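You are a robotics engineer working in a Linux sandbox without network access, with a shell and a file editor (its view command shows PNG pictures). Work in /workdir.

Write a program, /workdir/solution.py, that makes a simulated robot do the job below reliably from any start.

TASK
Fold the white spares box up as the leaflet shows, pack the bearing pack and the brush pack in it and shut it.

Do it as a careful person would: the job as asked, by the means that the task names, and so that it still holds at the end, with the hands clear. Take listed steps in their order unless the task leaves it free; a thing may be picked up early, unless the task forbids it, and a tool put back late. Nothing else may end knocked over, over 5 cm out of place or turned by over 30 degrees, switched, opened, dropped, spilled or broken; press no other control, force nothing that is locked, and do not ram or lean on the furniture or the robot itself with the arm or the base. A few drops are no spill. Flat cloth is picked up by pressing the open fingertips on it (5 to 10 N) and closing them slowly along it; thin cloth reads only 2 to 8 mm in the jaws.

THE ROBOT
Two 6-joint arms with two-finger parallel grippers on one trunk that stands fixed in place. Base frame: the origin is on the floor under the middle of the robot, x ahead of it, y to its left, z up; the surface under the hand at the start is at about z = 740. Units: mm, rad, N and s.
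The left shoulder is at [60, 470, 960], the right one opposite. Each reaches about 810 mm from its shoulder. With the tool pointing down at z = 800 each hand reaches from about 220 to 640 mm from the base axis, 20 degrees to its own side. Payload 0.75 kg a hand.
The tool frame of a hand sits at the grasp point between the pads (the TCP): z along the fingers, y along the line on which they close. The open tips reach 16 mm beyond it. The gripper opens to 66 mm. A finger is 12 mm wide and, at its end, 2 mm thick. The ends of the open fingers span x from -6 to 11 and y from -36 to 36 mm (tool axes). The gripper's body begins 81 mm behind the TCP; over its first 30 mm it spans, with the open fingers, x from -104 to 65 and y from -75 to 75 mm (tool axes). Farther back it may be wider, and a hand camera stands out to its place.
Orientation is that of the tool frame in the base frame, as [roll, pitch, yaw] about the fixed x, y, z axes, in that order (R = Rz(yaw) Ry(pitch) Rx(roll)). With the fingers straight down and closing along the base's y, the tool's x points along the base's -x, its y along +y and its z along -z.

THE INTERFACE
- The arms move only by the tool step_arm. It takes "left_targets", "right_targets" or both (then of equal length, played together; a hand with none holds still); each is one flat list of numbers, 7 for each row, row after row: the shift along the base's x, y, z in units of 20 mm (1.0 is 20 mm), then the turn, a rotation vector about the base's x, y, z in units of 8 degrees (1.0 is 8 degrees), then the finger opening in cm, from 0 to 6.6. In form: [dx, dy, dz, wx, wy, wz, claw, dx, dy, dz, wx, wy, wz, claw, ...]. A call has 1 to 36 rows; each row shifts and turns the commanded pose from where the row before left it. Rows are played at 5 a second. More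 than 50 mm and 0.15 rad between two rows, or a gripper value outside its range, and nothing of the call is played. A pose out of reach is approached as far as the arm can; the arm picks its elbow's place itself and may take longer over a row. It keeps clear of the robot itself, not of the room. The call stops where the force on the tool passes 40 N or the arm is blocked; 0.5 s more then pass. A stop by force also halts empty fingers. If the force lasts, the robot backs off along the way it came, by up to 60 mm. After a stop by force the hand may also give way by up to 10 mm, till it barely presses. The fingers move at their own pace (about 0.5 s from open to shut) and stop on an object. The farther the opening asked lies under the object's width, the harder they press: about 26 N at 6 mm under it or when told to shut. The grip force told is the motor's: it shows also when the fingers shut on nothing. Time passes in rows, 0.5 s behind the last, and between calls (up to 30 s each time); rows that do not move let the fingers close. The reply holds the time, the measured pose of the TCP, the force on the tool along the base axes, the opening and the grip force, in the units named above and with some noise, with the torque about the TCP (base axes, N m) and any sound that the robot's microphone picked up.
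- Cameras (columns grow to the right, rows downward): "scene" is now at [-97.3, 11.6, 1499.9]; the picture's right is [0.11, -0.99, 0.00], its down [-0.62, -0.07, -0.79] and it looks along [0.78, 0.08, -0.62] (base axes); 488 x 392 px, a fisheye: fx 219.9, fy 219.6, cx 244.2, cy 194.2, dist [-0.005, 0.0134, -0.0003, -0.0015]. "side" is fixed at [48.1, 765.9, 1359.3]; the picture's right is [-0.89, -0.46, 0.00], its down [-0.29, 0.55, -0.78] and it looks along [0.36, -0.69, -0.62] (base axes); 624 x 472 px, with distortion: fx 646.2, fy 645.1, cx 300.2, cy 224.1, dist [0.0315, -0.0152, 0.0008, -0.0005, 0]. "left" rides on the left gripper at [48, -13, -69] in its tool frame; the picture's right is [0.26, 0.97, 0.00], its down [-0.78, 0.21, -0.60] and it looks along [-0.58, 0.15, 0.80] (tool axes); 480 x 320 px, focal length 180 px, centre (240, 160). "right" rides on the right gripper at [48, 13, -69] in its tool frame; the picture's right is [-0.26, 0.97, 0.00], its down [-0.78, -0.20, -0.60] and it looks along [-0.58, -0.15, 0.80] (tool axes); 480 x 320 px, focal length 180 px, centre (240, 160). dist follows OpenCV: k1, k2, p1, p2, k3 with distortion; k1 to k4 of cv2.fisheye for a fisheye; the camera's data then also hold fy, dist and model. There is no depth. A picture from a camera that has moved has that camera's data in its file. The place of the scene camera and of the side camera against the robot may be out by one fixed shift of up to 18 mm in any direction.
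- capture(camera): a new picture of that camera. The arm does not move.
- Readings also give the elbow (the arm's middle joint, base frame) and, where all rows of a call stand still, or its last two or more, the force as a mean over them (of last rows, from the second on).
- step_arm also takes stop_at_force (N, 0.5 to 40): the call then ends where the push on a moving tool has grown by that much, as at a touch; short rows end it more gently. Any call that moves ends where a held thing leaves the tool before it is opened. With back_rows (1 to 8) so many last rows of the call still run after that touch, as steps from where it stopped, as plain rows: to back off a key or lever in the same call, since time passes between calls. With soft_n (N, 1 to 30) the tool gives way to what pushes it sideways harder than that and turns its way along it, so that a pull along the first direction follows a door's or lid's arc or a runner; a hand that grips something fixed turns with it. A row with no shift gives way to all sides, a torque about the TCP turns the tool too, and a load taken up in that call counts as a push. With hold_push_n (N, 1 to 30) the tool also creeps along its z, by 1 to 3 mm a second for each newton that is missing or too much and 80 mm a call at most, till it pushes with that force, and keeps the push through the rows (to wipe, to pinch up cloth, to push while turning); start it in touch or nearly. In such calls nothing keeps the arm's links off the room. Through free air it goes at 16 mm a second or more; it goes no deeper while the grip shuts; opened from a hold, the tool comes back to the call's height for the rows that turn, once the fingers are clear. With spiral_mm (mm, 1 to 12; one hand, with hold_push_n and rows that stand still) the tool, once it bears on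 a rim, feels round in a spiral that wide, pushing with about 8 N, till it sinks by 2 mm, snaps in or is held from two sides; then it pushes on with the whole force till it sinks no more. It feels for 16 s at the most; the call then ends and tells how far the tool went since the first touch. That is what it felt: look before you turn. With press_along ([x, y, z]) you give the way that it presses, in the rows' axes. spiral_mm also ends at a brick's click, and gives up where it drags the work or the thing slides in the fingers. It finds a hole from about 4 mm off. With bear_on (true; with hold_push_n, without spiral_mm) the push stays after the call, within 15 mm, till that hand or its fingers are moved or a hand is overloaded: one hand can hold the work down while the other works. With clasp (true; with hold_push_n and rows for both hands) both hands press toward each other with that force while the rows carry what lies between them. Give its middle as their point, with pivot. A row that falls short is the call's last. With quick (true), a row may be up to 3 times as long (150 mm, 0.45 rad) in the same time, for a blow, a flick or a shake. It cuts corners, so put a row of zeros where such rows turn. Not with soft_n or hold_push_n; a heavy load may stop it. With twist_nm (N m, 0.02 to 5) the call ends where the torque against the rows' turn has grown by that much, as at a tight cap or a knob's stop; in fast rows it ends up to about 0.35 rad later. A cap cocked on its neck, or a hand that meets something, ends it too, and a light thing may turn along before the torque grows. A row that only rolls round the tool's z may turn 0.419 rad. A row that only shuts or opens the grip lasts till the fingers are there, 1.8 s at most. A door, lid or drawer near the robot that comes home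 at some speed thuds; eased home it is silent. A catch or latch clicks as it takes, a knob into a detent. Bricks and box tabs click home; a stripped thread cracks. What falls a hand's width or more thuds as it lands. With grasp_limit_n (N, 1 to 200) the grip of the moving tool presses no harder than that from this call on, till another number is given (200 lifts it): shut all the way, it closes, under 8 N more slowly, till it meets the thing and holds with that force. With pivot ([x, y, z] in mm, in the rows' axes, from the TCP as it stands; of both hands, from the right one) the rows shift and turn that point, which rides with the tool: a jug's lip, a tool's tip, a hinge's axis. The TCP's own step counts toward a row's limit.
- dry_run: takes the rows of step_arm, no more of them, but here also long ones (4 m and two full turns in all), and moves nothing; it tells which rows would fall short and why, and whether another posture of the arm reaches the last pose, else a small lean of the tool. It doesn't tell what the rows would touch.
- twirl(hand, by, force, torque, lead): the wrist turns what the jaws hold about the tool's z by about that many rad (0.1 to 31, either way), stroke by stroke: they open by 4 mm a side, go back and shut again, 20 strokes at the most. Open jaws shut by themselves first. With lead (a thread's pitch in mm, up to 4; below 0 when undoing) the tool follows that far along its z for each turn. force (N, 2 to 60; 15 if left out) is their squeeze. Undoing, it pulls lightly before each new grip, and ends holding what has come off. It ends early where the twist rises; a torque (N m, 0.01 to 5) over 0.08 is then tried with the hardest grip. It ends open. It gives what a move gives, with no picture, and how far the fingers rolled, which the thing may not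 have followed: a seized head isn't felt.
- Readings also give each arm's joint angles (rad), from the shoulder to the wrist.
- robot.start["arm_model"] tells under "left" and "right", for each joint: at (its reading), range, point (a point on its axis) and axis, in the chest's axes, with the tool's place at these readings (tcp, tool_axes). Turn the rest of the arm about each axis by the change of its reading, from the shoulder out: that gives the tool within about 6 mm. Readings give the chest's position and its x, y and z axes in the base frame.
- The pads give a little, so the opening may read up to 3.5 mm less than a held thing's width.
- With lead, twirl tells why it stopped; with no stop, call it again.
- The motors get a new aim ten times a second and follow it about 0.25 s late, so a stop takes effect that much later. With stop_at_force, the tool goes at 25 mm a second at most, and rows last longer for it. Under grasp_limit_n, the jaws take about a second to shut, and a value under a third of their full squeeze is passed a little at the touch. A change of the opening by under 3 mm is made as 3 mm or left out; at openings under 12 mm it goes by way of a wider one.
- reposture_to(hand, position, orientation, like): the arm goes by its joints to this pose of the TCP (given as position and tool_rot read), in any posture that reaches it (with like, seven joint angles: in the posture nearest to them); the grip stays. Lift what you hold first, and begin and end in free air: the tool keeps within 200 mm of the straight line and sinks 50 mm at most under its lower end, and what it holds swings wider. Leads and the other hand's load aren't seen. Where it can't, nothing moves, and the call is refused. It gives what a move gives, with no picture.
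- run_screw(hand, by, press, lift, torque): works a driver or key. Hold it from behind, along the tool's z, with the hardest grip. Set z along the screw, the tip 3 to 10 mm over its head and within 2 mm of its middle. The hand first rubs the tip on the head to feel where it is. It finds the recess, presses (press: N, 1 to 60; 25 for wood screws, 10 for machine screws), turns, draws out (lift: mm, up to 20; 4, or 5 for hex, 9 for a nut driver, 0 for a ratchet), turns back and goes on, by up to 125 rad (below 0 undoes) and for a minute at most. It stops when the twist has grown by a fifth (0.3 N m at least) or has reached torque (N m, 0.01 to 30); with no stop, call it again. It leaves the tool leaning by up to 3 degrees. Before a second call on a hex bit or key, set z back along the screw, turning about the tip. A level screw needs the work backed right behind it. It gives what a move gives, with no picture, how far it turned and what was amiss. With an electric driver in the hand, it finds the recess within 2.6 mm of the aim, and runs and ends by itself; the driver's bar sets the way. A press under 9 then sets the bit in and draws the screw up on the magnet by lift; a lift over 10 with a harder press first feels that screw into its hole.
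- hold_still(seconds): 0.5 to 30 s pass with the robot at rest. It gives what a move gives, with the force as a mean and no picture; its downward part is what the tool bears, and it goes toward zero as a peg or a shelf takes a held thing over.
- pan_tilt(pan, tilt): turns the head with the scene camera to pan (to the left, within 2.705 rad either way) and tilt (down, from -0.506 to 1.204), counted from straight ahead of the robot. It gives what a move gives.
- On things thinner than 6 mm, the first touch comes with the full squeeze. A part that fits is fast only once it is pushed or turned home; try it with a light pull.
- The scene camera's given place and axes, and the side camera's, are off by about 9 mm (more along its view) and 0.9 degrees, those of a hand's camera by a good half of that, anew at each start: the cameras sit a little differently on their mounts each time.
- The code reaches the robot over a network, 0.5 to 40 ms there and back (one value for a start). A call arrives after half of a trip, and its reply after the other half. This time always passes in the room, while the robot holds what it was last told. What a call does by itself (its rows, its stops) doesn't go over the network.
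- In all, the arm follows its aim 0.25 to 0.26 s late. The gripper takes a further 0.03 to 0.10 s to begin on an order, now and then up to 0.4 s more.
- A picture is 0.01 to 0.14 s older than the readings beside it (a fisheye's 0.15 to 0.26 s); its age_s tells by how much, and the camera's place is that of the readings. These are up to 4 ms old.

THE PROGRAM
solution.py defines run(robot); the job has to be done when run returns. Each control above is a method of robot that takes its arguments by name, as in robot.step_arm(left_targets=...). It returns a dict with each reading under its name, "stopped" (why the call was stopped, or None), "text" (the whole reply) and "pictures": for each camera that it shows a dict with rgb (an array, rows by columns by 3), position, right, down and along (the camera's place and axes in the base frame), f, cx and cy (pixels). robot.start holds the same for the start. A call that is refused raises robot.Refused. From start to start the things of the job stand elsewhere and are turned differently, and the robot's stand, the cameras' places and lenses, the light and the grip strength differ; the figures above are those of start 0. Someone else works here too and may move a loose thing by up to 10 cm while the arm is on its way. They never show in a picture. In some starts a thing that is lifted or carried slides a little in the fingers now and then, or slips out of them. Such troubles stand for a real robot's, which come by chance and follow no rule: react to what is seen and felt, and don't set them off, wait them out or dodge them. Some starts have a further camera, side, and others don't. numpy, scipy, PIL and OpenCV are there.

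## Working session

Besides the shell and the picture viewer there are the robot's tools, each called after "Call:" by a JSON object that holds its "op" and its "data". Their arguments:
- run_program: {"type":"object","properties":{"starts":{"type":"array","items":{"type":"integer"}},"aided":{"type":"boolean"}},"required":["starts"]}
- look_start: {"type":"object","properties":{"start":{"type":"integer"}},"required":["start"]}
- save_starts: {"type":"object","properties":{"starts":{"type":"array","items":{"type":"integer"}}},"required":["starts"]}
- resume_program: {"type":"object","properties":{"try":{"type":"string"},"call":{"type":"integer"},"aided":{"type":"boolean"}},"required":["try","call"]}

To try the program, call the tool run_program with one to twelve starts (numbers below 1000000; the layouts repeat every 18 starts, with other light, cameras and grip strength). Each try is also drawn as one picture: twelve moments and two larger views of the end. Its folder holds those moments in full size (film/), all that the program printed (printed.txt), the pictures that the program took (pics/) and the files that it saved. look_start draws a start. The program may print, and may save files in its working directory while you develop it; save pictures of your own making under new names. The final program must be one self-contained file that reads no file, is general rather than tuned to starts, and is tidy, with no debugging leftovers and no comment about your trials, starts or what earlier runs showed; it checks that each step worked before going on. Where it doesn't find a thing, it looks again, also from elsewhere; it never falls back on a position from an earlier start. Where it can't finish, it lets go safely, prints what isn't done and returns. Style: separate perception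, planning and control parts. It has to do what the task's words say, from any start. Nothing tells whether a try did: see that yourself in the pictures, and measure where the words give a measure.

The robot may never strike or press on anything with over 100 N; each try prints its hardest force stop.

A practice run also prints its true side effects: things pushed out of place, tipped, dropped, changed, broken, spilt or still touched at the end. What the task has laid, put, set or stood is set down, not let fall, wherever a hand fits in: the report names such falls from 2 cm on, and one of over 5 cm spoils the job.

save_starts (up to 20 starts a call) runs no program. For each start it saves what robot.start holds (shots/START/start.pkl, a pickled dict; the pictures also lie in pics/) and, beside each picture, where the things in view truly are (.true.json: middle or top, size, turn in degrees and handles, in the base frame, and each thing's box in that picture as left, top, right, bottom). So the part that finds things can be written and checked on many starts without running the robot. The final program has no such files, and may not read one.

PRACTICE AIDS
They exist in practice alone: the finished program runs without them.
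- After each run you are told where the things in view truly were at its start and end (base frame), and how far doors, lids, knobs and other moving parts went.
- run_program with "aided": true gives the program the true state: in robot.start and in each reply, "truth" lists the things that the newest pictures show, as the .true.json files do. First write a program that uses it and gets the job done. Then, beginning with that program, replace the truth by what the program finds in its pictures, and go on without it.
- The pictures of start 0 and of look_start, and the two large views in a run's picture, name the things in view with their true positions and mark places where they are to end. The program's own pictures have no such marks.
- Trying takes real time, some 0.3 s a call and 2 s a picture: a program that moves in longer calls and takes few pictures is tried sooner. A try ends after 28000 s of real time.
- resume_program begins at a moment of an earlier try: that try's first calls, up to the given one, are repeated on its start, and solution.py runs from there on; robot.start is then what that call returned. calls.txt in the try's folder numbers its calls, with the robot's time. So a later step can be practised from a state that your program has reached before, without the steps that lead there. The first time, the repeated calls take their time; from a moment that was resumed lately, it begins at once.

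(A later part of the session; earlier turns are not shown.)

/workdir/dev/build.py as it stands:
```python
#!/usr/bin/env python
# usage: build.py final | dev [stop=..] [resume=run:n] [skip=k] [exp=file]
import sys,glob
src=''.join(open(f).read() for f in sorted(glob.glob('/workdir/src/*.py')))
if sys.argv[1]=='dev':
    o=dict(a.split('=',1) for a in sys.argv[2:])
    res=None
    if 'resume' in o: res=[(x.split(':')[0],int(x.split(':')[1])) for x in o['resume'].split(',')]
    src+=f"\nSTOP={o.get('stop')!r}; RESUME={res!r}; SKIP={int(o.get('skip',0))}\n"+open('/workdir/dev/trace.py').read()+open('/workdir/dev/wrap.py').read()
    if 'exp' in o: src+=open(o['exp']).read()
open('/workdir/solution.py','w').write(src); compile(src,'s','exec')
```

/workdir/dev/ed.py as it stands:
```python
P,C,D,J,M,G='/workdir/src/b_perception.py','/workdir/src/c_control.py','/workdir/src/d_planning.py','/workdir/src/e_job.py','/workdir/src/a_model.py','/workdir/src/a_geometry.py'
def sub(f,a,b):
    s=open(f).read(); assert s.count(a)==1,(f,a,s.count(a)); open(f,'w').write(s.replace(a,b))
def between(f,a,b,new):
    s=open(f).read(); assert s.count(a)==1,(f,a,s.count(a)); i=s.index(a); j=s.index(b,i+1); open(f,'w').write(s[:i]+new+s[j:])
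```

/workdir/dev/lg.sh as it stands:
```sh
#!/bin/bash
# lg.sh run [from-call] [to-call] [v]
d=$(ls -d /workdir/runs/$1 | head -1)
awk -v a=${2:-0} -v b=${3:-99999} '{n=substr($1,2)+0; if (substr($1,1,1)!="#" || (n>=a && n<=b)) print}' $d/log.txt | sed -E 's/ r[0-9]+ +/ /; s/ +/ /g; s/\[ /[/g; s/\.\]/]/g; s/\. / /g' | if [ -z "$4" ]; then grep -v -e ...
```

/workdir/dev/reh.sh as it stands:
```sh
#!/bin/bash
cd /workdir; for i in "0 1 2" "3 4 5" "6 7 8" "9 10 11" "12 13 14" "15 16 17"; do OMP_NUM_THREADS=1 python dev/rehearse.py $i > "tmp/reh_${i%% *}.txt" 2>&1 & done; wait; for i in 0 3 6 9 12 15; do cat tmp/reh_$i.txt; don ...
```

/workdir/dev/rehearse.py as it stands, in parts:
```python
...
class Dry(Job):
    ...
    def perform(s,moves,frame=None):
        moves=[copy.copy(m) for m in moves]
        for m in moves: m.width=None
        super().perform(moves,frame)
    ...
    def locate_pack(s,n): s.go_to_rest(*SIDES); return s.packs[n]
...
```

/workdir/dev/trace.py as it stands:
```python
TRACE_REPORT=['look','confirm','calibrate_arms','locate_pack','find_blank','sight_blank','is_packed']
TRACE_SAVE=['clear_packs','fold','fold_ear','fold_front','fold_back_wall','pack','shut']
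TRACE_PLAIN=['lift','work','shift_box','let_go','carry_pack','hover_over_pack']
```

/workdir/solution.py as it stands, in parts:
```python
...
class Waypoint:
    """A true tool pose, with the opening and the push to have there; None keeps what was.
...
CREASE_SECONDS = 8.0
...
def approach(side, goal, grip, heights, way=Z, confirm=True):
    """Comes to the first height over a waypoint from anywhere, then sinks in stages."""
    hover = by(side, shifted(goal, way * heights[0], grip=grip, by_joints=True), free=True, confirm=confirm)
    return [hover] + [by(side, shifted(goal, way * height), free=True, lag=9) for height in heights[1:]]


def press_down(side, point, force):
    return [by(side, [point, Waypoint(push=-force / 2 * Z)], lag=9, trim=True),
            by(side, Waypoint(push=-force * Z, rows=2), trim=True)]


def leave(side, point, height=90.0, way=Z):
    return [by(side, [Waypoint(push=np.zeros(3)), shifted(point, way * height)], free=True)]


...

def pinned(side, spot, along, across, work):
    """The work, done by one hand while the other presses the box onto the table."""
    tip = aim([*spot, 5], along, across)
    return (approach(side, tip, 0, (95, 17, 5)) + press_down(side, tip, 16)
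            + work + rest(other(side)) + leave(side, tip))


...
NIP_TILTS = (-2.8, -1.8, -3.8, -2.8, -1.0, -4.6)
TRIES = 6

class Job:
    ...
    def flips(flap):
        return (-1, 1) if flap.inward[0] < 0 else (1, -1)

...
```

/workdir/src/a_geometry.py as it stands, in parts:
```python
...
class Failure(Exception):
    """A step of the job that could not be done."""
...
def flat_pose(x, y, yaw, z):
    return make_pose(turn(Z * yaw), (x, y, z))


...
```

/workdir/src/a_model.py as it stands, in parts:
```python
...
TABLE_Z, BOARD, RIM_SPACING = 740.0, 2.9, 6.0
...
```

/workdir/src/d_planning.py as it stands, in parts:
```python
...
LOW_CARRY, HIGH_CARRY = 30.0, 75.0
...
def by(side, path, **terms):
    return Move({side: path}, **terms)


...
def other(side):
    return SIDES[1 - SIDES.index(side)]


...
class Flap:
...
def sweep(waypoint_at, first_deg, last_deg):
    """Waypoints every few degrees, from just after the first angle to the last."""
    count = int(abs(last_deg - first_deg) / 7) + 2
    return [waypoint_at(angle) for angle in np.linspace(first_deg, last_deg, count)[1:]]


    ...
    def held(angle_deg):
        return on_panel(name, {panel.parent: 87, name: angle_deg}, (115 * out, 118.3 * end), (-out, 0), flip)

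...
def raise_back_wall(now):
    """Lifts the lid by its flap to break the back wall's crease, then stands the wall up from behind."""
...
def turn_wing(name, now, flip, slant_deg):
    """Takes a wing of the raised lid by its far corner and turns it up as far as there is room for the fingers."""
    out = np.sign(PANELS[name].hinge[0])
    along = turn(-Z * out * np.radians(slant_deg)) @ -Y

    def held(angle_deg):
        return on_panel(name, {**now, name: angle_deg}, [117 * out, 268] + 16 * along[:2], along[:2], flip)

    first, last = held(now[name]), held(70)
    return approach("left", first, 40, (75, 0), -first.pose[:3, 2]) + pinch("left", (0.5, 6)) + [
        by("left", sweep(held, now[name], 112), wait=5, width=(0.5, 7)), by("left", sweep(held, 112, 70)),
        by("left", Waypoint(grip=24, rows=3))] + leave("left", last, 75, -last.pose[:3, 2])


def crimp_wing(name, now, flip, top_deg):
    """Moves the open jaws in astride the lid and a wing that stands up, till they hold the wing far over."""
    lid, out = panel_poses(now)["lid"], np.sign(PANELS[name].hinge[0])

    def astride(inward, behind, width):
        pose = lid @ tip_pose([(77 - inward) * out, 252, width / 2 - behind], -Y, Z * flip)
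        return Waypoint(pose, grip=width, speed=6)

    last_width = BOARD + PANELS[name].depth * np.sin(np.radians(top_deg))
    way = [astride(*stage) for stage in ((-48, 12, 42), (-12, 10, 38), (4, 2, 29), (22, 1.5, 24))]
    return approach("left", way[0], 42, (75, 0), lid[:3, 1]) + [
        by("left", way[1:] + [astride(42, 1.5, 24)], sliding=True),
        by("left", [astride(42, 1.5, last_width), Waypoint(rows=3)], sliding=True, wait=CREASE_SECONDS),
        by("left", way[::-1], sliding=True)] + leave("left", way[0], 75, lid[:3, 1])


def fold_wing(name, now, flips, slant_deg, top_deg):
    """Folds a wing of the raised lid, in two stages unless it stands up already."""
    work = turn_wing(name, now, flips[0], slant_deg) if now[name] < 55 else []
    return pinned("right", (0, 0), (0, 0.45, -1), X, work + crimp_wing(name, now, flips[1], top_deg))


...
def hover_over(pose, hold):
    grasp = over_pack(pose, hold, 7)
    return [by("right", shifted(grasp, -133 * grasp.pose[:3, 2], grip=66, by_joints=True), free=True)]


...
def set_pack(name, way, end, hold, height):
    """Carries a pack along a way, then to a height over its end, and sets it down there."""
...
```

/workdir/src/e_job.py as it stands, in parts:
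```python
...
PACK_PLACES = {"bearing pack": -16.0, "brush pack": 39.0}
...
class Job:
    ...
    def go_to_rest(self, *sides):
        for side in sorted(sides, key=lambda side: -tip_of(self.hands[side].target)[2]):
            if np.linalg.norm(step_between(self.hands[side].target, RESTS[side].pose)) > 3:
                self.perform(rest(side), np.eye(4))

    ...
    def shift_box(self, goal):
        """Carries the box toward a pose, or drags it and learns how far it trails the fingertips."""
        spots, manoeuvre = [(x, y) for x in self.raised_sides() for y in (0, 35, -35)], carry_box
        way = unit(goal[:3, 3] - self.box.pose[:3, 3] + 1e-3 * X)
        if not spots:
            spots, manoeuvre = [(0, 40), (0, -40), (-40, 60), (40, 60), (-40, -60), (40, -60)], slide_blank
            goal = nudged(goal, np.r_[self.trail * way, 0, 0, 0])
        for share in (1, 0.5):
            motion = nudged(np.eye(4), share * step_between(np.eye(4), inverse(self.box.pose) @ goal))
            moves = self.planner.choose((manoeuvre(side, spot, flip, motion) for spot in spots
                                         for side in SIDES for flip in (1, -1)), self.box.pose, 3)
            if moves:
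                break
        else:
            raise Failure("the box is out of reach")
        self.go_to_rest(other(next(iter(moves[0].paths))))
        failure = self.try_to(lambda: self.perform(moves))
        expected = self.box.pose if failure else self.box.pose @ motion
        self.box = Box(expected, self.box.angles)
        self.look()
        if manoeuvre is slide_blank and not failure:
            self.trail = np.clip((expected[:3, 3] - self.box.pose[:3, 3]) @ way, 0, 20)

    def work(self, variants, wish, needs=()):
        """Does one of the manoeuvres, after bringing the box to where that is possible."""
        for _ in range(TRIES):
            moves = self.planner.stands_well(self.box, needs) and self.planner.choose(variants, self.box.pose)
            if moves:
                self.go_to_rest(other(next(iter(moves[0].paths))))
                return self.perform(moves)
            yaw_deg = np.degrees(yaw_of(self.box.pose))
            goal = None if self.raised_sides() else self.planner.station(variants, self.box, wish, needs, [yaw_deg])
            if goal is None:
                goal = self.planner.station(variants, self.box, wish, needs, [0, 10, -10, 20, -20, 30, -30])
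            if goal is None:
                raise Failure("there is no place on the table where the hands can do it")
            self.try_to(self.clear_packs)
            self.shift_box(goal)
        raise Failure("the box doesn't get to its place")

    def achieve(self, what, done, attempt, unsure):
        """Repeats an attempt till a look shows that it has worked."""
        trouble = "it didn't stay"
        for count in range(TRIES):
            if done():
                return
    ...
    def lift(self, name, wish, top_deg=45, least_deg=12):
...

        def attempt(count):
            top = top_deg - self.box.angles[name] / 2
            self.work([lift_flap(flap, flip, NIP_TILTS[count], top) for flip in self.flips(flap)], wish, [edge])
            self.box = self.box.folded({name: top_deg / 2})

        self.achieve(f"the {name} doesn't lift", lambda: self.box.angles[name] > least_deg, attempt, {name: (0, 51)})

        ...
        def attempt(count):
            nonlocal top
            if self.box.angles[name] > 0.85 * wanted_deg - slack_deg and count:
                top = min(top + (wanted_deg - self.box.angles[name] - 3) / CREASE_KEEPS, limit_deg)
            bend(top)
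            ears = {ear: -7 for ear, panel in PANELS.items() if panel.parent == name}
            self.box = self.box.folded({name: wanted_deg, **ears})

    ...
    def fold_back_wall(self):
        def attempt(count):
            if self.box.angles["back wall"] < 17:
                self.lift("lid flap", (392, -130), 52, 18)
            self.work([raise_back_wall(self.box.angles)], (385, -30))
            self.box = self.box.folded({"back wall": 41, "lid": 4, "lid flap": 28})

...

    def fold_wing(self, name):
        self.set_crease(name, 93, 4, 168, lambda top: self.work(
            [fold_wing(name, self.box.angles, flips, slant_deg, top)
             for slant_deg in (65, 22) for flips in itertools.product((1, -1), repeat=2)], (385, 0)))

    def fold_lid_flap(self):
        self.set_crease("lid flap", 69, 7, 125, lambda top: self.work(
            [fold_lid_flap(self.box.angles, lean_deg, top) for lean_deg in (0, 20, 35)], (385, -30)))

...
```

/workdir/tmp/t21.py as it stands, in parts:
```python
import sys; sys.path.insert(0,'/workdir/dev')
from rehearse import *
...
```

```bash
cd /workdir && cat > tmp/e62.py <<'EOF'
import sys; sys.path.insert(0,'/workdir/dev')
from ed import *
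sub(D,'[117 * out, 268]','[119 * out, 267]')
sub(D,'held(now[name]), held(70)','held(now[name]), held(66)')
sub(D,'sweep(held, now[name], 112), wait=5, width=(0.5, 7)), by("left", sweep(held, 112, 70))','sweep(held, now[name], 106), wait=6, width=(0.5, 7)), by("left", sweep(held, 106, 66))')
sub(J,'for slant_deg in (65, 22) for flips in itertools.product((1, -1), repeat=2)], (385, 0)))','for slant_deg in (22, 15) for flips in itertools.product((-1, 1), repeat=2)], (385, 30)))')
sub(J,'for lean_deg in (0, 20, 35)], (385, -30)))','for lean_deg in (20, 0)], (385, 30)))')
sub(J,'self.work([raise_back_wall(self.box.angles)], (385, -30))','self.work([raise_back_wall(self.box.angles)], (385, 30))')
EOF
python tmp/e62.py
sed -i "s/^TRACE_SAVE=.*/TRACE_SAVE=['clear_packs','fold_side','fold_ear','fold_front','fold_back_wall','fold_wing','fold_lid_flap','pack','shut']/" dev/trace.py
bash dev/reh.sh; grep -h CHECKPOINT runs/054_start120/log.txt; grep -n "flap" runs/054_start120/log.txt | head
```

```text
0 (426,119,-10.1) near 244 right -500 far 612 The box is folded, packed and shut.
sim 932s cpu 5s be(0, 1)(320,-370,0) br(0, 1)(460,-370,0) [I^>385,-45,0] [RB>400,30,0] [F>385,10,0] be(0, 1)(385,-6,742.9,0) br(16, 1)(385,49,742.9,0)
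1 (449,91,4.5) near 336 right -504 far 704 Not done: packing the brush pack, shutting the box, drawing the hands back (the brush pack doesn't get into the box: the brush pack is out of reach).
sim 905s cpu 6s be(0, 1)(406,-370,0) br(24, 1)(546,-370,-22.9) [L^>475,115,4] [R^>400,85,0] [I^>400,-60,0] [RB>400,30,0] [F>445,-20,-10] [RW>400,30,0] be(8, 1)(400,14,742.9,0) !carry:the brush pack is out of reach LETGO !carry:the brush pack is out of reach LETGO !carry:the brush pack is out of reach LETGO !carry:the brush pack 
2 (396,147,33.1) near 240 right -548 far 596 The box is folded, packed and shut.
sim 962s cpu 5s be(0, 1)(320,-370,0) br(0, 1)(460,-370,0) [L^>415,85,33] [L>430,10,33] [I^>385,-45,0] [RB>400,30,0] [F>385,10,0] be(0, 1)(385,-6,742.9,0) br(16, 1)(385,49,742.9,0)
3 (428,100,-7.8) near 288 right -548 far 644 The box is folded, packed and shut.
sim 941s cpu 5s be(0, 1)(358,-370,0) br(8, 1)(498,-370,0) [R^>400,85,0] [I^>385,-45,0] [RB>400,30,0] [F>400,-5,0] be(0, 1)(400,-21,742.9,0) br(16, 1)(400,34,742.9,0)
4 (362,61,32.3) near 240 right -552 far 588 The box is folded, packed and shut.
sim 963s cpu 5s be(0, 1)(320,-370,0) br(0, 1)(460,-370,0) [L^>415,85,32] [L>430,10,32] [I^>385,-45,0] [RB>400,30,0] [F>385,10,0] be(0, 1)(385,-6,742.9,-0) br(16, 1)(385,49,742.9,-0)
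5 (464,157,9.4) near 240 right -496 far 592 The box is folded, packed and shut.
sim 943s cpu 6s be(0, 1)(320,-370,0) br(16, 1)(460,-370,0) [L>415,85,9] [I^>385,-45,0] [RB>400,30,0] [F>385,10,0] be(0, 1)(385,-6,742.9,-0) br(16, 1)(385,49,742.9,-0)
6 (321,182,12.2) near 240 right -500 far 548 The box is folded, packed and shut.
sim 955s cpu 5s be(0, -1)(320,-370,0) br(0, 1)(460,-370,0) [L^>415,85,12] [I^>385,-45,0] [RB>400,30,0] [F>385,10,0] be(0, 1)(385,-6,742.9,-0) br(16, 1)(385,49,742.9,-0)
7 (476,82,12.3) near 240 right -552 far 596 The box is folded, packed and shut.
sim 935s cpu 5s be(0, 1)(320,-370,0) br(0, 1)(460,-370,0) [R^>400,85,0] [I^>385,-45,0] [RB>400,30,0] [F>385,10,0] be(0, 1)(385,-6,742.9,0) br(16, 1)(385,49,742.9,0)
8 (402,132,-1.3) near 240 right -544 far 604 The box is folded, packed and shut.
sim 930s cpu 5s be(0, 1)(320,-370,0) br(0, 1)(460,-370,0) [I^>385,-45,0] [RB>400,30,0] [F>385,10,0] be(0, 1)(385,-6,742.9,-0) br(16, 1)(385,49,742.9,-0)
9 (375,45,-5.5) near 228 right -548 far 620 The box is folded, packed and shut.
sim 941s cpu 5s be(0, 1)(320,-370,0) br(0, 1)(460,-370,0) [L^>400,85,-6] [I^>385,-45,0] [RB>400,30,0] [F>385,10,0] be(0, 1)(385,-6,742.9,0) br(16, 1)(385,49,742.9,0)
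10 (417,134,-23) near 240 right -552 far 656 The box is folded, packed and shut.
sim 959s cpu 5s be(0, 1)(320,-370,0) br(0, 1)(460,-370,0) [L>445,175,-23] [R^>400,85,0] [I^>385,-45,0] [RB>400,30,0] [F>385,10,0] be(0, 1)(385,-6,742.9,-0) br(16, 1)(385,49,742.9,-0)
11 (442,63,-8.4) near 228 right -552 far 616 The box is folded, packed and shut.
sim 942s cpu 5s be(0, -1)(320,-370,0) br(0, 1)(460,-370,0) [R^>400,85,0] [I^>385,-45,0] [RB>400,30,0] [F>385,10,0] be(0, 1)(385,-6,742.9,0) br(16, 1)(385,49,742.9,0)
12 (424,135,26.6) near 236 right -556 far 624 Not done: packing the brush pack, shutting the box, drawing the hands back (the brush pack doesn't get into the box: the brush pack is out of reach).
sim 898s cpu 5s br(0, 1)(320,-370,0) be(0, 1)(460,-370,0) [L>430,40,27] [I^>385,-45,0] [RB>400,30,0] [F>385,10,0] be(0, 1)(385,-6,742.9,-0) !carry:the brush pack is out of reach LETGO !carry:the brush pack is out of reach LETGO !carry:the brush pack is out of reach LETGO !carry:the brush pack is out of reach LETGO !carry:the bru
13 (391,78,-28.3) near 244 right -544 far 608 The box is folded, packed and shut.
sim 961s cpu 5s be(0, 1)(320,-370,0) br(8, 1)(460,-370,0) [L>445,175,-28] [R^>400,85,0] [I^>385,-45,0] [RB>400,30,0] [F>385,10,0] be(0, 1)(385,-6,742.9,-0) br(16, 1)(385,49,742.9,-0)
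14 (452,123,-3.7) near 240 right -552 far 668 The box is folded, packed and shut.
sim 936s cpu 5s be(0, 1)(320,-370,0) br(0, 1)(460,-370,0) [R^>400,85,0] [I^>385,-45,0] [RB>400,30,0] [F>385,10,0] be(0, 1)(385,-6,742.9,-0) br(16, 1)(385,49,742.9,-0)
15 (443,40,-16.2) near 244 right -548 far 632 The box is folded, packed and shut.
sim 970s cpu 5s be(0, 1)(320,-370,0) br(0, 1)(460,-370,0) [L^>400,85,-16] [L>445,160,-16] [R^>400,85,0] [I^>385,-45,0] [RB>400,30,0] [F>385,10,0] be(0, 1)(385,-6,742.9,-0) br(16, 1)(385,49,742.9,-0)
16 (426,77,8.4) near 240 right -560 far 576 The box is folded, packed and shut.
sim 924s cpu 5s be(0, 1)(320,-370,0) br(0, 1)(460,-370,0) [I^>385,-45,0] [RB>400,30,0] [F>385,10,0] be(0, 1)(385,-6,742.9,-0) br(16, 1)(385,49,742.9,-0)
17 (420,94,-3.5) near 292 right -552 far 652 The box is folded, packed and shut.
sim 935s cpu 5s be(0, 1)(362,-370,0) br(8, 1)(502,-370,0) [I^>385,-45,0] [RB>400,30,0] [F>400,-5,0] be(0, 1)(400,-21,742.9,0) br(16, 1)(400,34,742.9,0)
#36 t58 r88 CHECKPOINT clear_packs  call 36
#67 t93 r127 CHECKPOINT fold left side 86 10 call 67
#83 t122 r154 CHECKPOINT clear_packs  call 83
#121 t189 r220 CHECKPOINT fold right side 86 10 call 121
#159 t268 r310 CHECKPOINT clear_packs  call 159
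#188 t319 r363 CHECKPOINT fold_ear left front ear 89 call 188
#210 t365 r418 CHECKPOINT fold_ear right front ear 89 call 210
#237 t437 r518 CHECKPOINT fold_ear left back ear 92 call 237
#259 t489 r595 CHECKPOINT fold_ear right back ear 92 call 259
#260 t490 r596 CHECKPOINT clear_packs  call 260
#294 t563 r697 CHECKPOINT fold_front  call 294
#295 t565 r698 CHECKPOINT clear_packs  call 295
#358 t679 r856 CHECKPOINT fold lid flap 69 7 call 358
#374 t714 r898 CHECKPOINT clear_packs  call 374
#407 t780 r972 CHECKPOINT fold left lid wing 93 4 call 407
#444 t854 r1064 CHECKPOINT fold right lid wing 93 4 call 444
#445 t855 r1065 CHECKPOINT clear_packs  call 445
#518 t1004 r1227 CHECKPOINT fold_back_wall  call 518
#519 t1005 r1229 CHECKPOINT clear_packs  call 519
#564 t1122 r1364 CHECKPOINT pack bearing pack call 564
#587 t1170 r1407 CHECKPOINT pack brush pack call 587
#611 t1225 r1456 CHECKPOINT shut  call 611
425:#358 t679 r856 CHECKPOINT fold lid flap 69 7 call 358
426:#358 t679 r856 -- lift lid flap
```

```bash
cd /workdir && cat > tmp/e63.py <<'EOF'
import sys; sys.path.insert(0,'/workdir/dev')
from ed import *
sub(J,'''    def work(self, variants, wish, needs=()):
        """Does one of the manoeuvres, after bringing the box to where that is possible."""
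''','''    def place_for(self, variants, wish, needs=()):
        """Brings the box to where one of the manoeuvres is possible, and gives that one."""
''')
sub(J,'''            if moves:
                self.go_to_rest(other(next(iter(moves[0].paths))))
                return self.perform(moves)
            yaw_deg''','''            if moves:
                return moves
            yaw_deg''')
sub(J,'''        raise Failure("the box doesn't get to its place")
''','''        raise Failure("the box doesn't get to its place")

    def work(self, variants, wish, needs=()):
        moves = self.place_for(variants, wish, needs)
        self.go_to_rest(other(next(iter(moves[0].paths))))
        self.perform(moves)
''')
sub(J,'''        def attempt(count):
            pose = self.locate_pack(name)
''','''        def attempt(count):
            farthest = flat_pose(0, max(PACK_PLACES.values()), 0, BOARD)
            self.place_for([hover_over(farthest, hold) + set_pack(name, [], farthest, hold, HIGH_CARRY)
                            for hold in itertools.product((0, 8), (1, -1))], (385, -30))
            pose = self.locate_pack(name)
''')
EOF
python tmp/e63.py; python dev/rehearse.py 1 12 | cut -c1-400; python dev/build.py dev resume=054_start120:358 skip=2
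```

```text
1 (449.0,91.0,740.0,4.5) near 336.0 right -504.0 far 704.0 The box is folded, packed and shut.
sim 980s cpu 5s be(0, 1)(406.0,-370.0,740.0,0.0) br(24, 1)(546.0,-370.0,740.0,-22.9) [L^>475,115,4] [R^>400,85,0] [I^>400,-60,0] [RB>400,30,0] [F>445,-20,-10] [RW>400,30,0] [bearing >400,-30,0] be(0, 1)(400.0,-46.0,742.9,0.0) br(8, 1)(400.0,9.0,742.9,0.0)
     
12 (424.0,135.0,740.0,26.6) near 236.0 right -556.0 far 624.0 The box is folded, packed and shut.
sim 968s cpu 5s br(0, 1)(320.0,-370.0,740.0,0.0) be(0, 1)(460.0,-370.0,740.0,0.0) [L>430,40,27] [I^>385,-45,0] [RB>400,30,0] [F>385,10,0] [bearing >385,-30,0] be(0, 1)(385.0,-46.0,742.9,-0.0) br(0, 1)(385.0,9.0,742.9,-0.0)
     
```

Call:
{"op": "resume_program", "data": {"try": "runs/054_start120", "call": 358, "aided": true}}

```text
start 120: the program ran to its end; ended at 1200 s after 236 calls; force stops 0; side effects: none; picture: runs/060_start120/film.png
truly, at the start (base frame, mm): white spares box middle [424.0, 135.0, 741.0], turned 27.0 degrees; bearing pack middle [322.0, -236.0, 748.0], turned -19.0 degrees; white spares box inside top [423.0, 137.0, 743.0], turned 27.0 degrees; brush pack middle [319.0, -84.0, 748.0], turned -12.0 degrees; white spares box left front ear middle [375.0, -10.0, 741.0], turned to -0.0 degrees (shut 90.0, open 0.0); white spares box left side middle [327.0, 86.0, 741.0], turned to -0.0 degrees (shut 90.0, open 0.0); white spares box left back ear middle [279.0, 182.0, 741.0], turned to 0.0 degrees (shut 90.0, open 0.0); white spares box back wall middle [375.0, 233.0, 741.0], turned to -0.0 degrees (shut 90.0, open 0.0); white spares box inner wall middle [501.0, -17.0, 741.0], turned to -0.0 degrees (shut 90.0, open 0.0); white spares box wall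 top middle [487.0, 10.0, 741.0], turned to -0.0 degrees (shut 90.0, open 0.0); white spares box front wall middle [473.0, 37.0, 741.0], turned to -0.0 degrees (shut 90.0, open 0.0); white spares box left lid wing middle [239.0, 285.0, 741.0], turned to 0.0 degrees (shut 90.0, open 0.0); white spares box lid middle [329.0, 326.0, 741.0], turned to 0.0 degrees (shut 90.0, open 0.0); white spares box right side middle [522.0, 184.0, 741.0], turned to -0.0 degrees (shut 90.0, open 0.0); white spares box right back ear middle [473.0, 280.0, 741.0], turned to 0.0 degrees (shut 90.0, open 0.0); white spares box right lid wing middle [415.0, 373.0, 741.0], turned to 0.0 degrees (shut 90.0, open 0.0)
truly, at the end (base frame, mm): white spares box middle [418.0, 21.0, 741.0], turned -34.0 degrees; bearing pack middle [465.0, -369.0, 748.0], turned 0.0 degrees; white spares box inside top [419.0, 23.0, 743.0], turned -34.0 degrees; brush pack middle [321.0, -371.0, 748.0], turned -1.0 degrees; white spares box left lid wing middle [440.0, 208.0, 847.0], turned to 63.8 degrees (shut 90.0, open 0.0); white spares box lid flap middle [552.0, 219.0, 907.0], turned to 28.5 degrees (shut 90.0, open 0.0); white spares box lid middle [518.0, 169.0, 831.0], turned to 3.8 degrees (shut 90.0, open 0.0); white spares box left back ear middle [419.0, 116.0, 769.0], turned to 87.9 degrees (shut 90.0, open 0.0); white spares box left side middle [351.0, 67.0, 769.0], turned to 89.7 degrees (shut 90.0, open 0.0); white spares box right front ear middle [418.0, -73.0, 769.0], turned to 89.6 degrees (shut 90.0, open 0.0); white spares box wall top middle [374.0, -44.0, 796.0], turned to 91.7 degrees (shut 90.0, open 0.0); white spares box back wall middle [476.0, 106.0, 760.0], turned to 40.7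 degrees (shut 90.0, open 0.0); white spares box front wall middle [372.0, -47.0, 769.0], turned to 89.5 degrees (shut 90.0, open 0.0); white spares box inner wall middle [376.0, -41.0, 769.0], turned to 87.6 degrees (shut 90.0, open 0.0); white spares box right lid wing middle [601.0, 115.0, 833.0], turned to 0.1 degrees (shut 90.0, open 0.0); white spares box left front ear middle [331.0, -14.0, 769.0], turned to 89.6 degrees (shut 90.0, open 0.0)
truly, parts that move: white spares box left front ear turns from 90 (shut) to 0 (open) degrees: -0 at the start, -13.3 to 149.5 on the way, 89.6 at the end; white spares box left side turns from 90 (shut) to 0 (open) degrees: -0 at the start, -0 to 141.1 on the way, 89.7 at the end; white spares box left back ear turns from 90 (shut) to 0 (open) degrees: 0 at the start, -13.3 to 148.9 on the way, 87.9 at the end; white spares box back wall turns from 90 (shut) to 0 (open) degrees: -0 at the start, -2 to 90.4 on the way, 40.7 at the end; white spares box inner wall turns from 90 (shut) to 0 (open) degrees: -0 at the start, -0 to 133.2 on the way, 87.6 at the end; white spares box wall top turns from 90 (shut) to 0 (open) degrees: -0 at the start, -0.1 to 93.4 on the way, 91.7 at the end; white spares box front wall turns from 90 (shut) to 0 (open) degrees: -0 at the start, -0.2 to 90.5 on the way, 89.5 at the end; white spares box left lid wing turns from 90 (shut) to 0 (open) degrees: 0 at the start, 0 to 108.5 on the way, 63.8 at the end
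Not done: folding the box, packing the bearing pack, packing the brush pack, shutting the box, drawing the hands back (the left lid wing doesn't stay up: it didn't stay).
```

```bash
cd /workdir && bash dev/lg.sh 060_start120 358 500 v | grep -v " fit " | cut -c1-200 | sed -E 's/(L|R|LF|RF|LB|RB|F|T|I)=-?[0-9]+(\/-?[0-9]+)? //g' | head -150
```

```text
#359 t680 CHECKPOINT fold_side left side call 359
#359 t680 -- lift left side
#360 t681 CHECKPOINT fold_side right side call 360
#360 t681 -- lift right side
#360 t681 -- lift inner wall 52 20
#361 t682 CHECKPOINT fold_ear left front ear 89 call 361
#362 t683 CHECKPOINT fold_ear right front ear 89 call 362
#363 t684 CHECKPOINT fold_ear left back ear 92 call 363
#364 t685 CHECKPOINT fold_ear right back ear 92 call 364
#365 t686 CHECKPOINT fold_front call 365
#366 t687 CHECKPOINT fold_back_wall call 366
#366 t687 -- lift lid flap 52 18
#366 t687 -- work 
#367 t690 free r tip[-96 -417.8 245.6] lag[-1.3 1.7 0.5] F[3 1 0] w66.0 | 
#368 t696 free l tip[0.5 313.7 80.8] lag[0.5 1.2 -2.3] F[-3 2 1] w58.6 | 
#369 t696 >> confirm left cpu0.1 (391.5,17.0,738.9,0.3) err [-3.8 1.9 -1.1 0.3] RB=93/90
#370 t698 free l tip[-2.1 313.8 23.9] lag[-2.1 1.3 0.8] F[2 0 2] w58.6 | 
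#371 t698 free l tip[-3.2 313.6 8.4] lag[-3.2 1.1 -1.6] F[0 -0 3] w58.6 | 
#372 t700 TOUCH l tip[-1.6 312.8 4.4] lag[-1.6 0.3 1.3] F[-6 4 21] w58.2 | 
#373 t701 TOUCH l tip[-1.4 312.7 4.3] lag[-1.4 0.2 1.2] F[-5 4 24] w58.2 | 
#374 t702 TOUCH l tip[-1.3 309.5 4.6] lag[-1.3 -1 1.4] F[-10 3 22] w51.1 | 
#375 t704 TOUCH l tip[-0.4 309.6 6.4] lag[-0.4 -0.9 1.4] F[-13 4 22] w51.0 | K=5 
#376 t707 TOUCH l tip[3 300 25.1] lag[3 1.5 1.3] F[-9 7 20] w43.3 | K=56 
#378 t713 TOUCH l tip[4.3 316.5 6.5] lag[4.3 -0 2 ] F[5 -0 6] w65.7 | K=28 
#379 t714 free l tip[10 313.7 100.6] lag[10 -2.8 6.1] F[-1 0 -3] w65.9 | 
#380 t720 free l tip[-109.6 246.4 197 ] lag[1.2 -0 3.3] F[4 -2 1] w65.9 | 
#381 t720 >> look cpu0.4 (396.1,9.3,738.9,0.0) err [-4.5 -0.1 -1.1 0.3] K=27/28 RB=93/90
#381 t720 -- work 
#382 t723 free l tip[-94.9 389.7 241.4] lag[1.1 -1.1 -3.7] F[-3 0 -2] w65.9 | 
#383 t727 free r tip[0.6 13.1 102.7] lag[0.6 -1.9 2.7] F[-5 -5 0] w0.5 | 
#384 t727 >> confirm right cpu0.1 (396.1,9.3,738.9,0.0) err [-4.5 -0.1 -1.1 0.4] K=27/28 RB=93/90
#385 t728 free r tip[-1.3 15.6 20.5] lag[-1.3 0.6 -1.5] F[-0 -1 2] w0.5 | 
#386 t729 free r tip[0.4 16.6 10.8] lag[0.4 1.6 0.8] F[2 2 2] w0.5 | 
#387 t730 TOUCH r tip[-1.3 14.9 3.2] lag[-1.3 -0.1 -1.8] F[2 1 12] w0.5 | K=28 
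#388 t731 TOUCH r tip[-1.2 14.9 2.7] lag[-1.2 -0.1 -2.3] F[-1 -1 22] w0.5 | K=28 
#389 t734 free l tip[-2.3 336.4 91.9] lag[-2.3 -0.3 0.1] F[1 -1 1] w44.9 | 
#390 t734 >> confirm left cpu0.1 (395.9,6.6,738.9,-0.3) err [-4.7 -2.8 -1.1 0 ] K=27/28 RB=93/90
#391 t735 free l tip[0.1 336.2 24.2] lag[0.1 -0.5 2.4] F[-2 -0 3] w44.9 | 
#392 t736 TOUCH l tip[0.4 305.6 22.7] lag[0.4 0.9 0.9] F[-3 1 2] w44.9 | K=28 
#393 t738 TOUCH l tip[1.7 304.7 18.3] lag[1.7 -0 0.5] F[-3 -0 2] w27.0 | K=30 
#394 t739 TOUCH l tip[1.9 303.4 18.6] lag[1.9 -1.3 0.8] F[-2 -0 3] w1.8 | D=1 K=46 
#395 t742 TOUCH l tip[1 175.8 205.7] lag[1 -0.3 -3.9] F[-4 3 -6] w1.8 | B=56 D=10 K=35 
#397 t750 TOUCH l tip[0.4 276.5 114.5] lag[0.4 -0.5 0.5] F[3 -3 2] w1.8 | B=26 D=2 K=42 
#398 t752 TOUCH l tip[-0.1 284 103 ] lag[-0.1 1 -2.3] F[1 -0 1] w29.6 | B=23 K=29 
#399 t753 free l tip[1.9 308.8 149 ] lag[1.9 0.8 0.4] F[0 -1 -4] w29.6 | 
#400 t757 free l tip[-2.2 341.2 135.7] lag[-2.2 -0 -1.9] F[1 1 2] w0.0 | 
#401 t758 free l tip[1.1 325.8 37.7] lag[1.1 -0.5 0.1] F[-4 -0 1] w0.0 | 
#402 t759 free l tip[0.4 272.1 41.8] lag[0.4 0.9 4.1] F[3 -0 -4] w0.0 | 
#403 t764 TOUCH l tip[2.1 53.7 188.1] lag[2.1 1.2 -3.2] F[-4 5 1] w0.0 | B=90 D=16 K=29 
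#405 t775 TOUCH l tip[0.1 244.8 102.7] lag[0.1 -0.8 -0.5] F[-0 -0 2] w0.0 | B=40 D=4 K=29 
#406 t777 free l tip[-0.9 314.9 213.7] lag[-0.9 -0.8 0.5] F[-1 -1 -3] w0.0 | 
#407 t782 free l tip[-98.2 392.6 243.8] lag[0.1 -0.2 -1.4] F[4 -1 2] w0.0 | 
#408 t784 free r tip[-2.8 13.5 88.3] lag[-2.8 -1.5 -6.7] F[2 2 -2] w0.5 | 
#409 t788 free r tip[-94.1 -407.9 244.7] lag[-0.7 -0.7 -0.5] F[4 2 0] w0.5 | 
#410 t790 free l tip[-97.1 191.2 226.4] lag[1.6 2.7 -4.8] F[0 -1 2] w65.7 | 
#411 t790 >> look cpu2.2 (393.6,4.6,738.9,0.0) err [-6.2 -4.5 -1.1 0.1] B=38/40 D=6/4 K=29/29 RB=93/90
#412 t793 CHECKPOINT fold_wing left lid wing call 412
#412 t793 -- work 
#413 t796 free l tip[-92.7 393.9 249.5] lag[0.8 -1.5 4.3] F[-0 -1 -2] w65.7 | 
#414 t800 free r tip[-0.1 -2.2 99.9] lag[-0.1 -2.2 -0.1] F[-6 -6 0] w0.5 | 
#415 t800 >> confirm right cpu0.1 (393.6,4.6,738.9,0.0) err [-6.2 -4.4 -1.1 0 ] B=38/40 D=6/4 K=29/29 RB=93/90
#416 t801 free r tip[-0.4 1.1 21.3] lag[-0.4 1.1 -0.7] F[2 1 2] w0.5 | 
#417 t802 free r tip[-2 0.9 8.5] lag[-2 0.9 -1.5] F[-0 -2 2] w0.5 | 
#418 t803 TOUCH r tip[-1.9 0.3 3.4] lag[-1.9 0.3 -1.6] F[-3 -2 10] w0.5 | B=40 D=4 K=29 
#419 t804 TOUCH r tip[-1.9 0.6 2.7] lag[-1.9 0.6 -2.3] F[-3 -3 27] w0.5 | B=40 D=4 K=29 
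#420 t807 free l tip[-133.9 262.5 164.5] lag[0.3 0.4 1.6] F[4 -1 -1] w40.3 | 
#421 t807 >> confirm left cpu0.1 (397.7,6.5,738.9,0.0) err [-2.5 -2.7 -1.1 0 ] B=38/40 D=6/4 K=29/29 RB=93/90
#422 t808 free l tip[-114.2 210.9 109.2] lag[0.6 1.7 -4.2] F[-2 2 1] w40.3 | 
#423 t809 TOUCH l tip[-113.7 209.1 107.8] lag[1.1 -0.1 -5.6] F[-1 7 3] w1.8 | B=35 LW=1 D=8 K=29 
#424 t813 TOUCH l tip[-70.5 183 138.3] lag[-3.9 -1.3 -1.7] F[-6 2 0] w1.8 | B=35 LW=105 D=3 K=29 
#426 t822 TOUCH l tip[-94 184.2 138.5] lag[-1.6 -1.4 -0.2] F[8 -8 -8] w2.0 | B=35 LW=65 D=1 K=29 
#427 t823 TOUCH l tip[-94.4 184.1 141.1] lag[-2 -1.5 2.4] F[3 -3 -2] w23.8 | B=35 LW=61 D=1 K=29 
#428 t825 free l tip[-101.1 224 203 ] lag[-0.8 -2.5 1.9] F[-0 -0 -4] w23.8 | 
#429 t829 free l tip[-126.7 259.6 167.1] lag[-1.7 0.4 -3.4] F[0 -2 2] w42.8 | 
#430 t829 >> confirm left cpu0.1 (395.7,7.3,738.9,-0.5) err [-4.5 -3.3 -1.1 -0.4] B=38/41 D=6/1 K=29/29 LW=0/61 RB=93/90
#431 t830 free l tip[-123.4 206.7 120.1] lag[1.6 2.3 0.9] F[-3 1 1] w42.8 | 
#432 t834 TOUCH l tip[-38.4 203.7 120 ] lag[-3.4 0.3 -0.4] F[-11 6 7] w24.6 | B=41 LW=107 D=4 K=29 
#433 t836 TOUCH l tip[-38.1 204 119.5] lag[-3.1 -0 -0.1] F[-8 3 3] w22.8 | B=41 LW=108 D=4 K=29 
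#435 t848 TOUCH l tip[-123.9 204.4 121.8] lag[1.1 0.1 2.5] F[4 -0 -3] w40.6 | B=41 LW=63 D=4 K=29 
#436 t850 free l tip[-124.3 257.4 172.8] lag[0.7 -1.8 2.4] F[-0 -1 -3] w40.6 | 
#437 t852 free l tip[-99.2 392.2 247.7] lag[0.2 0.5 2.5] F[0 2 -4] w40.6 | 
#438 t854 free r tip[2.2 -0.7 94.8] lag[2.2 -0.7 -0.2] F[-1 -0 -3] w0.5 | 
#439 t858 free r tip[-92 -409.7 248.2] lag[-0.1 -1.4 3 ] F[4 2 1] w0.5 | 
#440 t860 free l tip[-69.4 144.9 210.4] lag[0.5 2.2 -5.1] F[-3 3 -1] w66.0 | 
#442 t864 free l tip[-172.1 372.5 248 ] lag[0.4 0.2 2.9] F[5 -1 1] w66.0 | 
#443 t867 free r tip[-49 33.1 217 ] lag[1 0.8 0.3] F[-3 -8 -2] w66.0 | 
#444 t867 >> look cpu2.3 (404.8,3.9,738.9,-10.1) err [-4.2 -1.1 -1.1 0.5] B=41/40 D=3/4 K=29/29 LW=63/63 RB=89/90
#445 t872 free r tip[-30.4 -413.4 245.2] lag[1.6 2.7 0 ] F[4 2 0] w66.0 | 
#446 t875 free l tip[-81.2 131.3 215.2] lag[1.8 -0.7 -2 ] F[-4 3 -1] w66.0 | 
#448 t878 free l tip[-175 368.6 246.5] lag[-1 -1 1.4] F[4 0 -0] w66.0 | 
#449 t881 free r tip[-65.3 1 200.4] lag[-2 -2.1 -1.2] F[-2 -5 -0] w66.0 | 
#450 t881 >> look cpu1.3 (404.5,4.6,738.9,-10.2) err [-4.5 -0.4 -1.1 0.5] B=41/40 D=3/4 K=29/29 LW=63/63 RB=89/90
#450 t881 -- work 
#451 t887 free r tip[-0.1 0.1 102.1] lag[-0.1 0.1 2.1] F[-4 -7 0] w0.0 | 
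#452 t887 >> confirm right cpu0.1 (404.5,4.6,738.9,-10.2) err [-4.5 -0.4 -1.1 0.5] B=41/40 D=3/4 K=29/29 LW=63/63 RB=89/90
#453 t888 free r tip[-0.1 -0.1 24.4] lag[-0.1 -0.1 2.4] F[0 2 0] w0.0 | 
#454 t889 free r tip[-0.5 -2.1 7 ] lag[-0.5 -2.1 -3 ] F[-2 -3 2] w0.0 | 
#455 t890 TOUCH r tip[1.1 -1.1 3 ] lag[1.1 -1.1 -2 ] F[-4 -7 14] w0.0 | B=40 LW=63 D=4 K=29 
#456 t891 TOUCH r tip[1.2 -0.5 2.7] lag[1.2 -0.5 -2.3] F[-1 -3 20] w0.0 | B=40 LW=63 D=4 K=29 
#457 t893 free l tip[-127 256 174.4] lag[-2 1.5 -1.2] F[1 0 3] w42.0 | 
#458 t893 >> confirm left cpu0.1 (404.2,3.1,738.9,-10.5) err [-5.2 -2.5 -1.1 -0.2] B=41/40 D=3/4 K=29/29 LW=63/63 RB=89/90
#459 t894 free l tip[-127.2 201.5 123.4] lag[-2.2 0.9 -0 ] F[2 1 2] w42.0 | 
#460 t899 TOUCH l tip[-35.3 201.2 124.8] lag[-0.3 1.7 0.3] F[-11 6 4] w25.1 | B=40 LW=107 D=5 K=29 
#461 t900 TOUCH l tip[-33.8 202.1 124 ] lag[1.2 1.8 0.3] F[-8 4 4] w22.9 | B=40 LW=108 D=5 K=29 
#463 t913 TOUCH l tip[-123.3 199.4 125.7] lag[1.7 -1.2 2.3] F[4 0 -2] w41.0 | B=41 LW=64 D=4 K=29 
#464 t914 free l tip[-122.5 251.2 178 ] lag[2.5 -3.3 2.5] F[-1 -1 -3] w41.0 | 
#465 t916 free l tip[-172.5 370.8 245.2] lag[1.9 -0.5 0.1] F[-0 -0 -3] w41.0 | 
#466 t918 free r tip[2 -2.9 90.6] lag[2 -2.9 -4.4] F[0 -1 -3] w0.0 | 
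#467 t922 free r tip[-30.5 -412.5 247.1] lag[-1.2 2.9 1.9] F[4 2 1] w0.0 | 
#468 t926 free l tip[-142.4 184 249.3] lag[-0.4 3 0.7] F[4 -3 1] w66.0 | 
#469 t926 >> look cpu0.9 (411.2,-1.8,738.9,-21.8) err [-6.7 -2.8 -1.1 -0.2] B=39/41 D=5/4 K=29/29 LW=63/64 RB=89/90
#470 t928 free l tip[-118.2 130.3 195.9] lag[-1.1 -1.2 -4.1] F[-4 1 0] w66.0 | 
#472 t932 free l tip[-248 331.7 249.2] lag[1.9 -0.2 4.1] F[-1 0 -4] w66.0 | 
#473 t935 free r tip[-44.2 27.5 215.4] lag[0.5 -1.2 -2.3] F[-1 -8 -1] w65.9 | 
#474 t935 >> look cpu1.3 (414.2,-0.4,738.9,-21.2) err [-3.6 -1.4 -1.1 0.4] B=41/41 D=4/4 K=29/29 LW=63/64 RB=88/90
#474 t935 -- work 
#475 t940 free r tip[-0.7 0.6 99.4] lag[-0.7 0.6 -0.6] F[-0 -1 1] w11.1 | 
#476 t940 >> confirm right cpu0.1 (414.2,-0.4,738.9,-21.2) err [-3.6 -1.4 -1.1 0.4] B=41/41 D=4/4 K=29/29 LW=63/64 RB=88/90
#477 t941 free r tip[-0.4 0.7 24.2] lag[-0.4 0.7 2.2] F[1 2 2] w0.0 | 
#478 t942 free r tip[0.8 2.9 13 ] lag[0.8 2.9 3 ] F[0 2 3] w0.0 | 
#479 t943 TOUCH r tip[0.5 0.7 3.2] lag[0.5 0.7 -1.8] F[-0 1 10] w0.0 | B=41 LW=64 D=4 K=29 
#480 t944 TOUCH r tip[0.5 0.8 2.7] lag[0.5 0.8 -2.3] F[-1 3 22] w0.0 | B=41 LW=64 D=4 K=29 
#481 t946 free l tip[-125 252.5 175 ] lag[-0 -0.4 -2 ] F[-5 -1 0] w42.0 | 
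#482 t946 >> confirm left cpu0.1 (412.1,-2.3,738.9,-21.7) err [-5.7 -3.3 -1.1 -0 ] B=41/41 D=4/4 K=29/29 LW=63/64 RB=88/90
#483 t947 free l tip[-127.6 200.5 122.7] lag[-2.6 0.8 -1.6] F[1 1 2] w42.0 | 
#484 t951 TOUCH l tip[-35.7 204.5 126.1] lag[-0.7 5.9 0.8] F[-13 3 3] w24.7 | B=41 LW=107 D=5 K=29 
#485 t952 TOUCH l tip[-35 204.7 125.9] lag[0 5.4 1.3] F[-10 3 4] w22.9 | B=41 LW=108 D=5 K=29 
#487 t965 TOUCH l tip[-123.3 199.5 127.7] lag[1.7 -0.1 3.5] F[5 1 -2] w40.7 | B=41 LW=64 D=4 K=29 
#488 t966 free l tip[-123.5 250.6 179.9] lag[1.5 -2.3 2.9] F[-1 -0 -3] w40.7 | 
#489 t968 free l tip[-252.3 332.6 245.6] lag[0.3 -0 0.5] F[3 1 0] w40.7 | 
#490 t970 free r tip[0.3 -7 83 ] lag[0.3 -7 -12 ] F[1 0 -3] w0.0 | 
#491 t975 free r tip[42 -412.9 243.1] lag[-0.6 -1.9 -2.1] F[2 5 0] w0.0 | 
#492 t977 free l tip[-114.5 132.6 196 ] lag[-1.6 2.5 -5.4] F[-0 -1 3] w63.4 | 
#493 t977 >> look cpu0.9 (417.9,-7.0,738.9,-31.8) err [-6.1 0.2 -1.1 0.5] B=41/40 D=3/4 K=30/29 LW=62/64 RB=88/90
#494 t979 free l tip[-123.3 113.5 201 ] lag[-0 0 0.2] F[-4 0 -2] w63.4 | 
#496 t982 free l tip[-314.8 284 248.7] lag[0.3 0.4 3.6] F[4 1 1] w63.4 | 
#497 t986 free r tip[-37.4 27.6 217.2] lag[-2.3 0.7 -1.3] F[-0 -9 -1] w66.0 | 
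#498 t986 >> look cpu1.3 (418.5,-8.5,738.9,-32.2) err [-5.5 -1.3 -1.1 0.2] B=41/40 D=3/4 K=29/29 LW=63/64 RB=87/90
#498 t986 -- work 
#499 t987 CHECKPOINT clear_packs call 499
#499 t987 -- shift_box 
#500 t991 free r tip[106.9 -393.7 246.8] lag[-1.1 0.9 1.7] F[3 3 1] w66.0 | 
```

```bash
cd /workdir && cat > tmp/e64.py <<'EOF'
import sys; sys.path.insert(0,'/workdir/dev')
from ed import *
sub(D,'def pinned(side, spot, along, across, work):','def pinned(side, spot, along, across, work, grip=0, force=16):')
sub(D,'approach(side, tip, 0, (95, 17, 5)) + press_down(side, tip, 16)','approach(side, tip, grip, (95, 17, 5)) + press_down(side, tip, force)')
between(D,'    way = [astride(*stage)','def fold_wing','''    way = [astride(*stage) for stage in ((-48, 12, 48), (-12, 10, 49), (6, 7, 44), (19, 4, 34), (30, 1.5, 26))]
    return approach("left", way[0], 48, (75, 0), lid[:3, 1]) + [
        *[by("left", w, sliding=True) for w in way[1:]],
        by("left", [astride(40, 1.5, last_width), Waypoint(rows=3)], sliding=True, wait=CREASE_SECONDS),
        by("left", way[::-1], sliding=True)] + leave("left", way[0], 75, lid[:3, 1])


''')
sub(D,'work + crimp_wing(name, now, flips[1], top_deg))','work + crimp_wing(name, now, flips[1], top_deg), 66, 19)')
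EOF
python tmp/e64.py; python dev/build.py dev resume=060_start120:412 skip=2 "stop=pack"; cat > tmp/lgs.sh <<'EOF'
#!/bin/bash
bash /workdir/dev/lg.sh "$@" | grep -v " fit " | sed -E 's/ (L|R|LF|RF|LB|RB|F|T|I)=-?[0-9]+(\/-?[0-9]+)?//g' | cut -c1-200
EOF
chmod +x tmp/lgs.sh; sed -i 's/^TRIES = 6/TRIES = 2/' solution.py
```

```text
(no output)
```

Call:
{"op": "resume_program", "data": {"try": "runs/060_start120", "call": 412, "aided": true}}

```text
start 120: the program ran to its end; ended at 1165 s after 159 calls; force stops 0; side effects: none; picture: runs/061_start120/film.png
truly, at the start (base frame, mm): white spares box middle [424.0, 135.0, 741.0], turned 27.0 degrees; bearing pack middle [322.0, -236.0, 748.0], turned -19.0 degrees; white spares box inside top [423.0, 137.0, 743.0], turned 27.0 degrees; brush pack middle [319.0, -84.0, 748.0], turned -12.0 degrees; white spares box left front ear middle [375.0, -10.0, 741.0], turned to -0.0 degrees (shut 90.0, open 0.0); white spares box left side middle [327.0, 86.0, 741.0], turned to -0.0 degrees (shut 90.0, open 0.0); white spares box left back ear middle [279.0, 182.0, 741.0], turned to 0.0 degrees (shut 90.0, open 0.0); white spares box back wall middle [375.0, 233.0, 741.0], turned to -0.0 degrees (shut 90.0, open 0.0); white spares box inner wall middle [501.0, -17.0, 741.0], turned to -0.0 degrees (shut 90.0, open 0.0); white spares box wall top middle [487.0, 10.0, 741.0], turned to -0.0 degrees (shut 90.0, open 0.0); white spares box front wall middle [473.0, 37.0, 741.0], turned to -0.0 degrees (shut 90.0, open 0.0); white spares box left lid wing middle [239.0, 285.0, 741.0], turned to 0.0 degrees (shut 90.0, open 0.0); white spares box lid middle [329.0, 326.0, 741.0], turned to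 0.0 degrees (shut 90.0, open 0.0); white spares box right side middle [522.0, 184.0, 741.0], turned to -0.0 degrees (shut 90.0, open 0.0); white spares box right back ear middle [473.0, 280.0, 741.0], turned to 0.0 degrees (shut 90.0, open 0.0); white spares box right lid wing middle [415.0, 373.0, 741.0], turned to 0.0 degrees (shut 90.0, open 0.0)
truly, at the end (base frame, mm): white spares box middle [390.0, -24.0, 741.0], turned -3.0 degrees; bearing pack middle [465.0, -369.0, 748.0], turned 0.0 degrees; white spares box inside top [390.0, -22.0, 743.0], turned -3.0 degrees; brush pack middle [321.0, -371.0, 748.0], turned -1.0 degrees; white spares box lid flap middle [406.0, 241.0, 878.0], turned to 28.9 degrees (shut 90.0, open 0.0); white spares box left lid wing middle [326.0, 162.0, 835.0], turned to 95.8 degrees (shut 90.0, open 0.0); white spares box lid middle [402.0, 166.0, 815.0], turned to -1.8 degrees (shut 90.0, open 0.0); white spares box right lid wing middle [477.0, 153.0, 835.0], turned to 91.4 degrees (shut 90.0, open 0.0); white spares box wall top middle [386.0, -102.0, 796.0], turned to 91.9 degrees (shut 90.0, open 0.0); white spares box front wall middle [385.0, -106.0, 769.0], turned to 89.5 degrees (shut 90.0, open 0.0); white spares box inner wall middle [386.0, -98.0, 769.0], turned to 87.4 degrees (shut 90.0, open 0.0); white spares box back wall middle [396.0, 80.0, 757.0], turned to 35.2 degrees (shut 90.0, open 0.0); white spares box left back ear middle [343.0, 58.0, 769.0], turned to 88.1 degrees (shut 90.0, open 0.0); white spares box right back ear middle [447.0, 51.0, 769.0], turned to 89.7 degrees (shut 90.0, open 0.0); white spares box left side middle [309.0, -19.0, 769.0], turned to 89.7 degrees (shut 90.0, open 0.0)
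truly, parts that move: white spares box left front ear turns from 90 (shut) to 0 (open) degrees: -0 at the start, -0 to 89.6 on the way, 89.6 at the end; white spares box left side turns from 90 (shut) to 0 (open) degrees: -0 at the start, -0 to 90 on the way, 89.7 at the end; white spares box left back ear turns from 90 (shut) to 0 (open) degrees: 0 at the start, 0 to 90 on the way, 88.1 at the end; white spares box back wall turns from 90 (shut) to 0 (open) degrees: -0 at the start, -0 to 90.4 on the way, 35.2 at the end; white spares box inner wall turns from 90 (shut) to 0 (open) degrees: -0 at the start, -0 to 87.4 on the way, 87.4 at the end; white spares box wall top turns from 90 (shut) to 0 (open) degrees: -0 at the start, -0 to 92.4 on the way, 91.9 at the end; white spares box front wall turns from 90 (shut) to 0 (open) degrees: -0 at the start, -0 to 89.5 on the way, 89.5 at the end; white spares box left lid wing turns from 90 (shut) to 0 (open) degrees: 0 at the start, 0 to 160.6 on the way, 95.8 at the end
Not done: folding the box, packing the bearing pack, packing the brush pack, shutting the box, drawing the hands back (the lid flap doesn't stay up: the right hand met something).
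```

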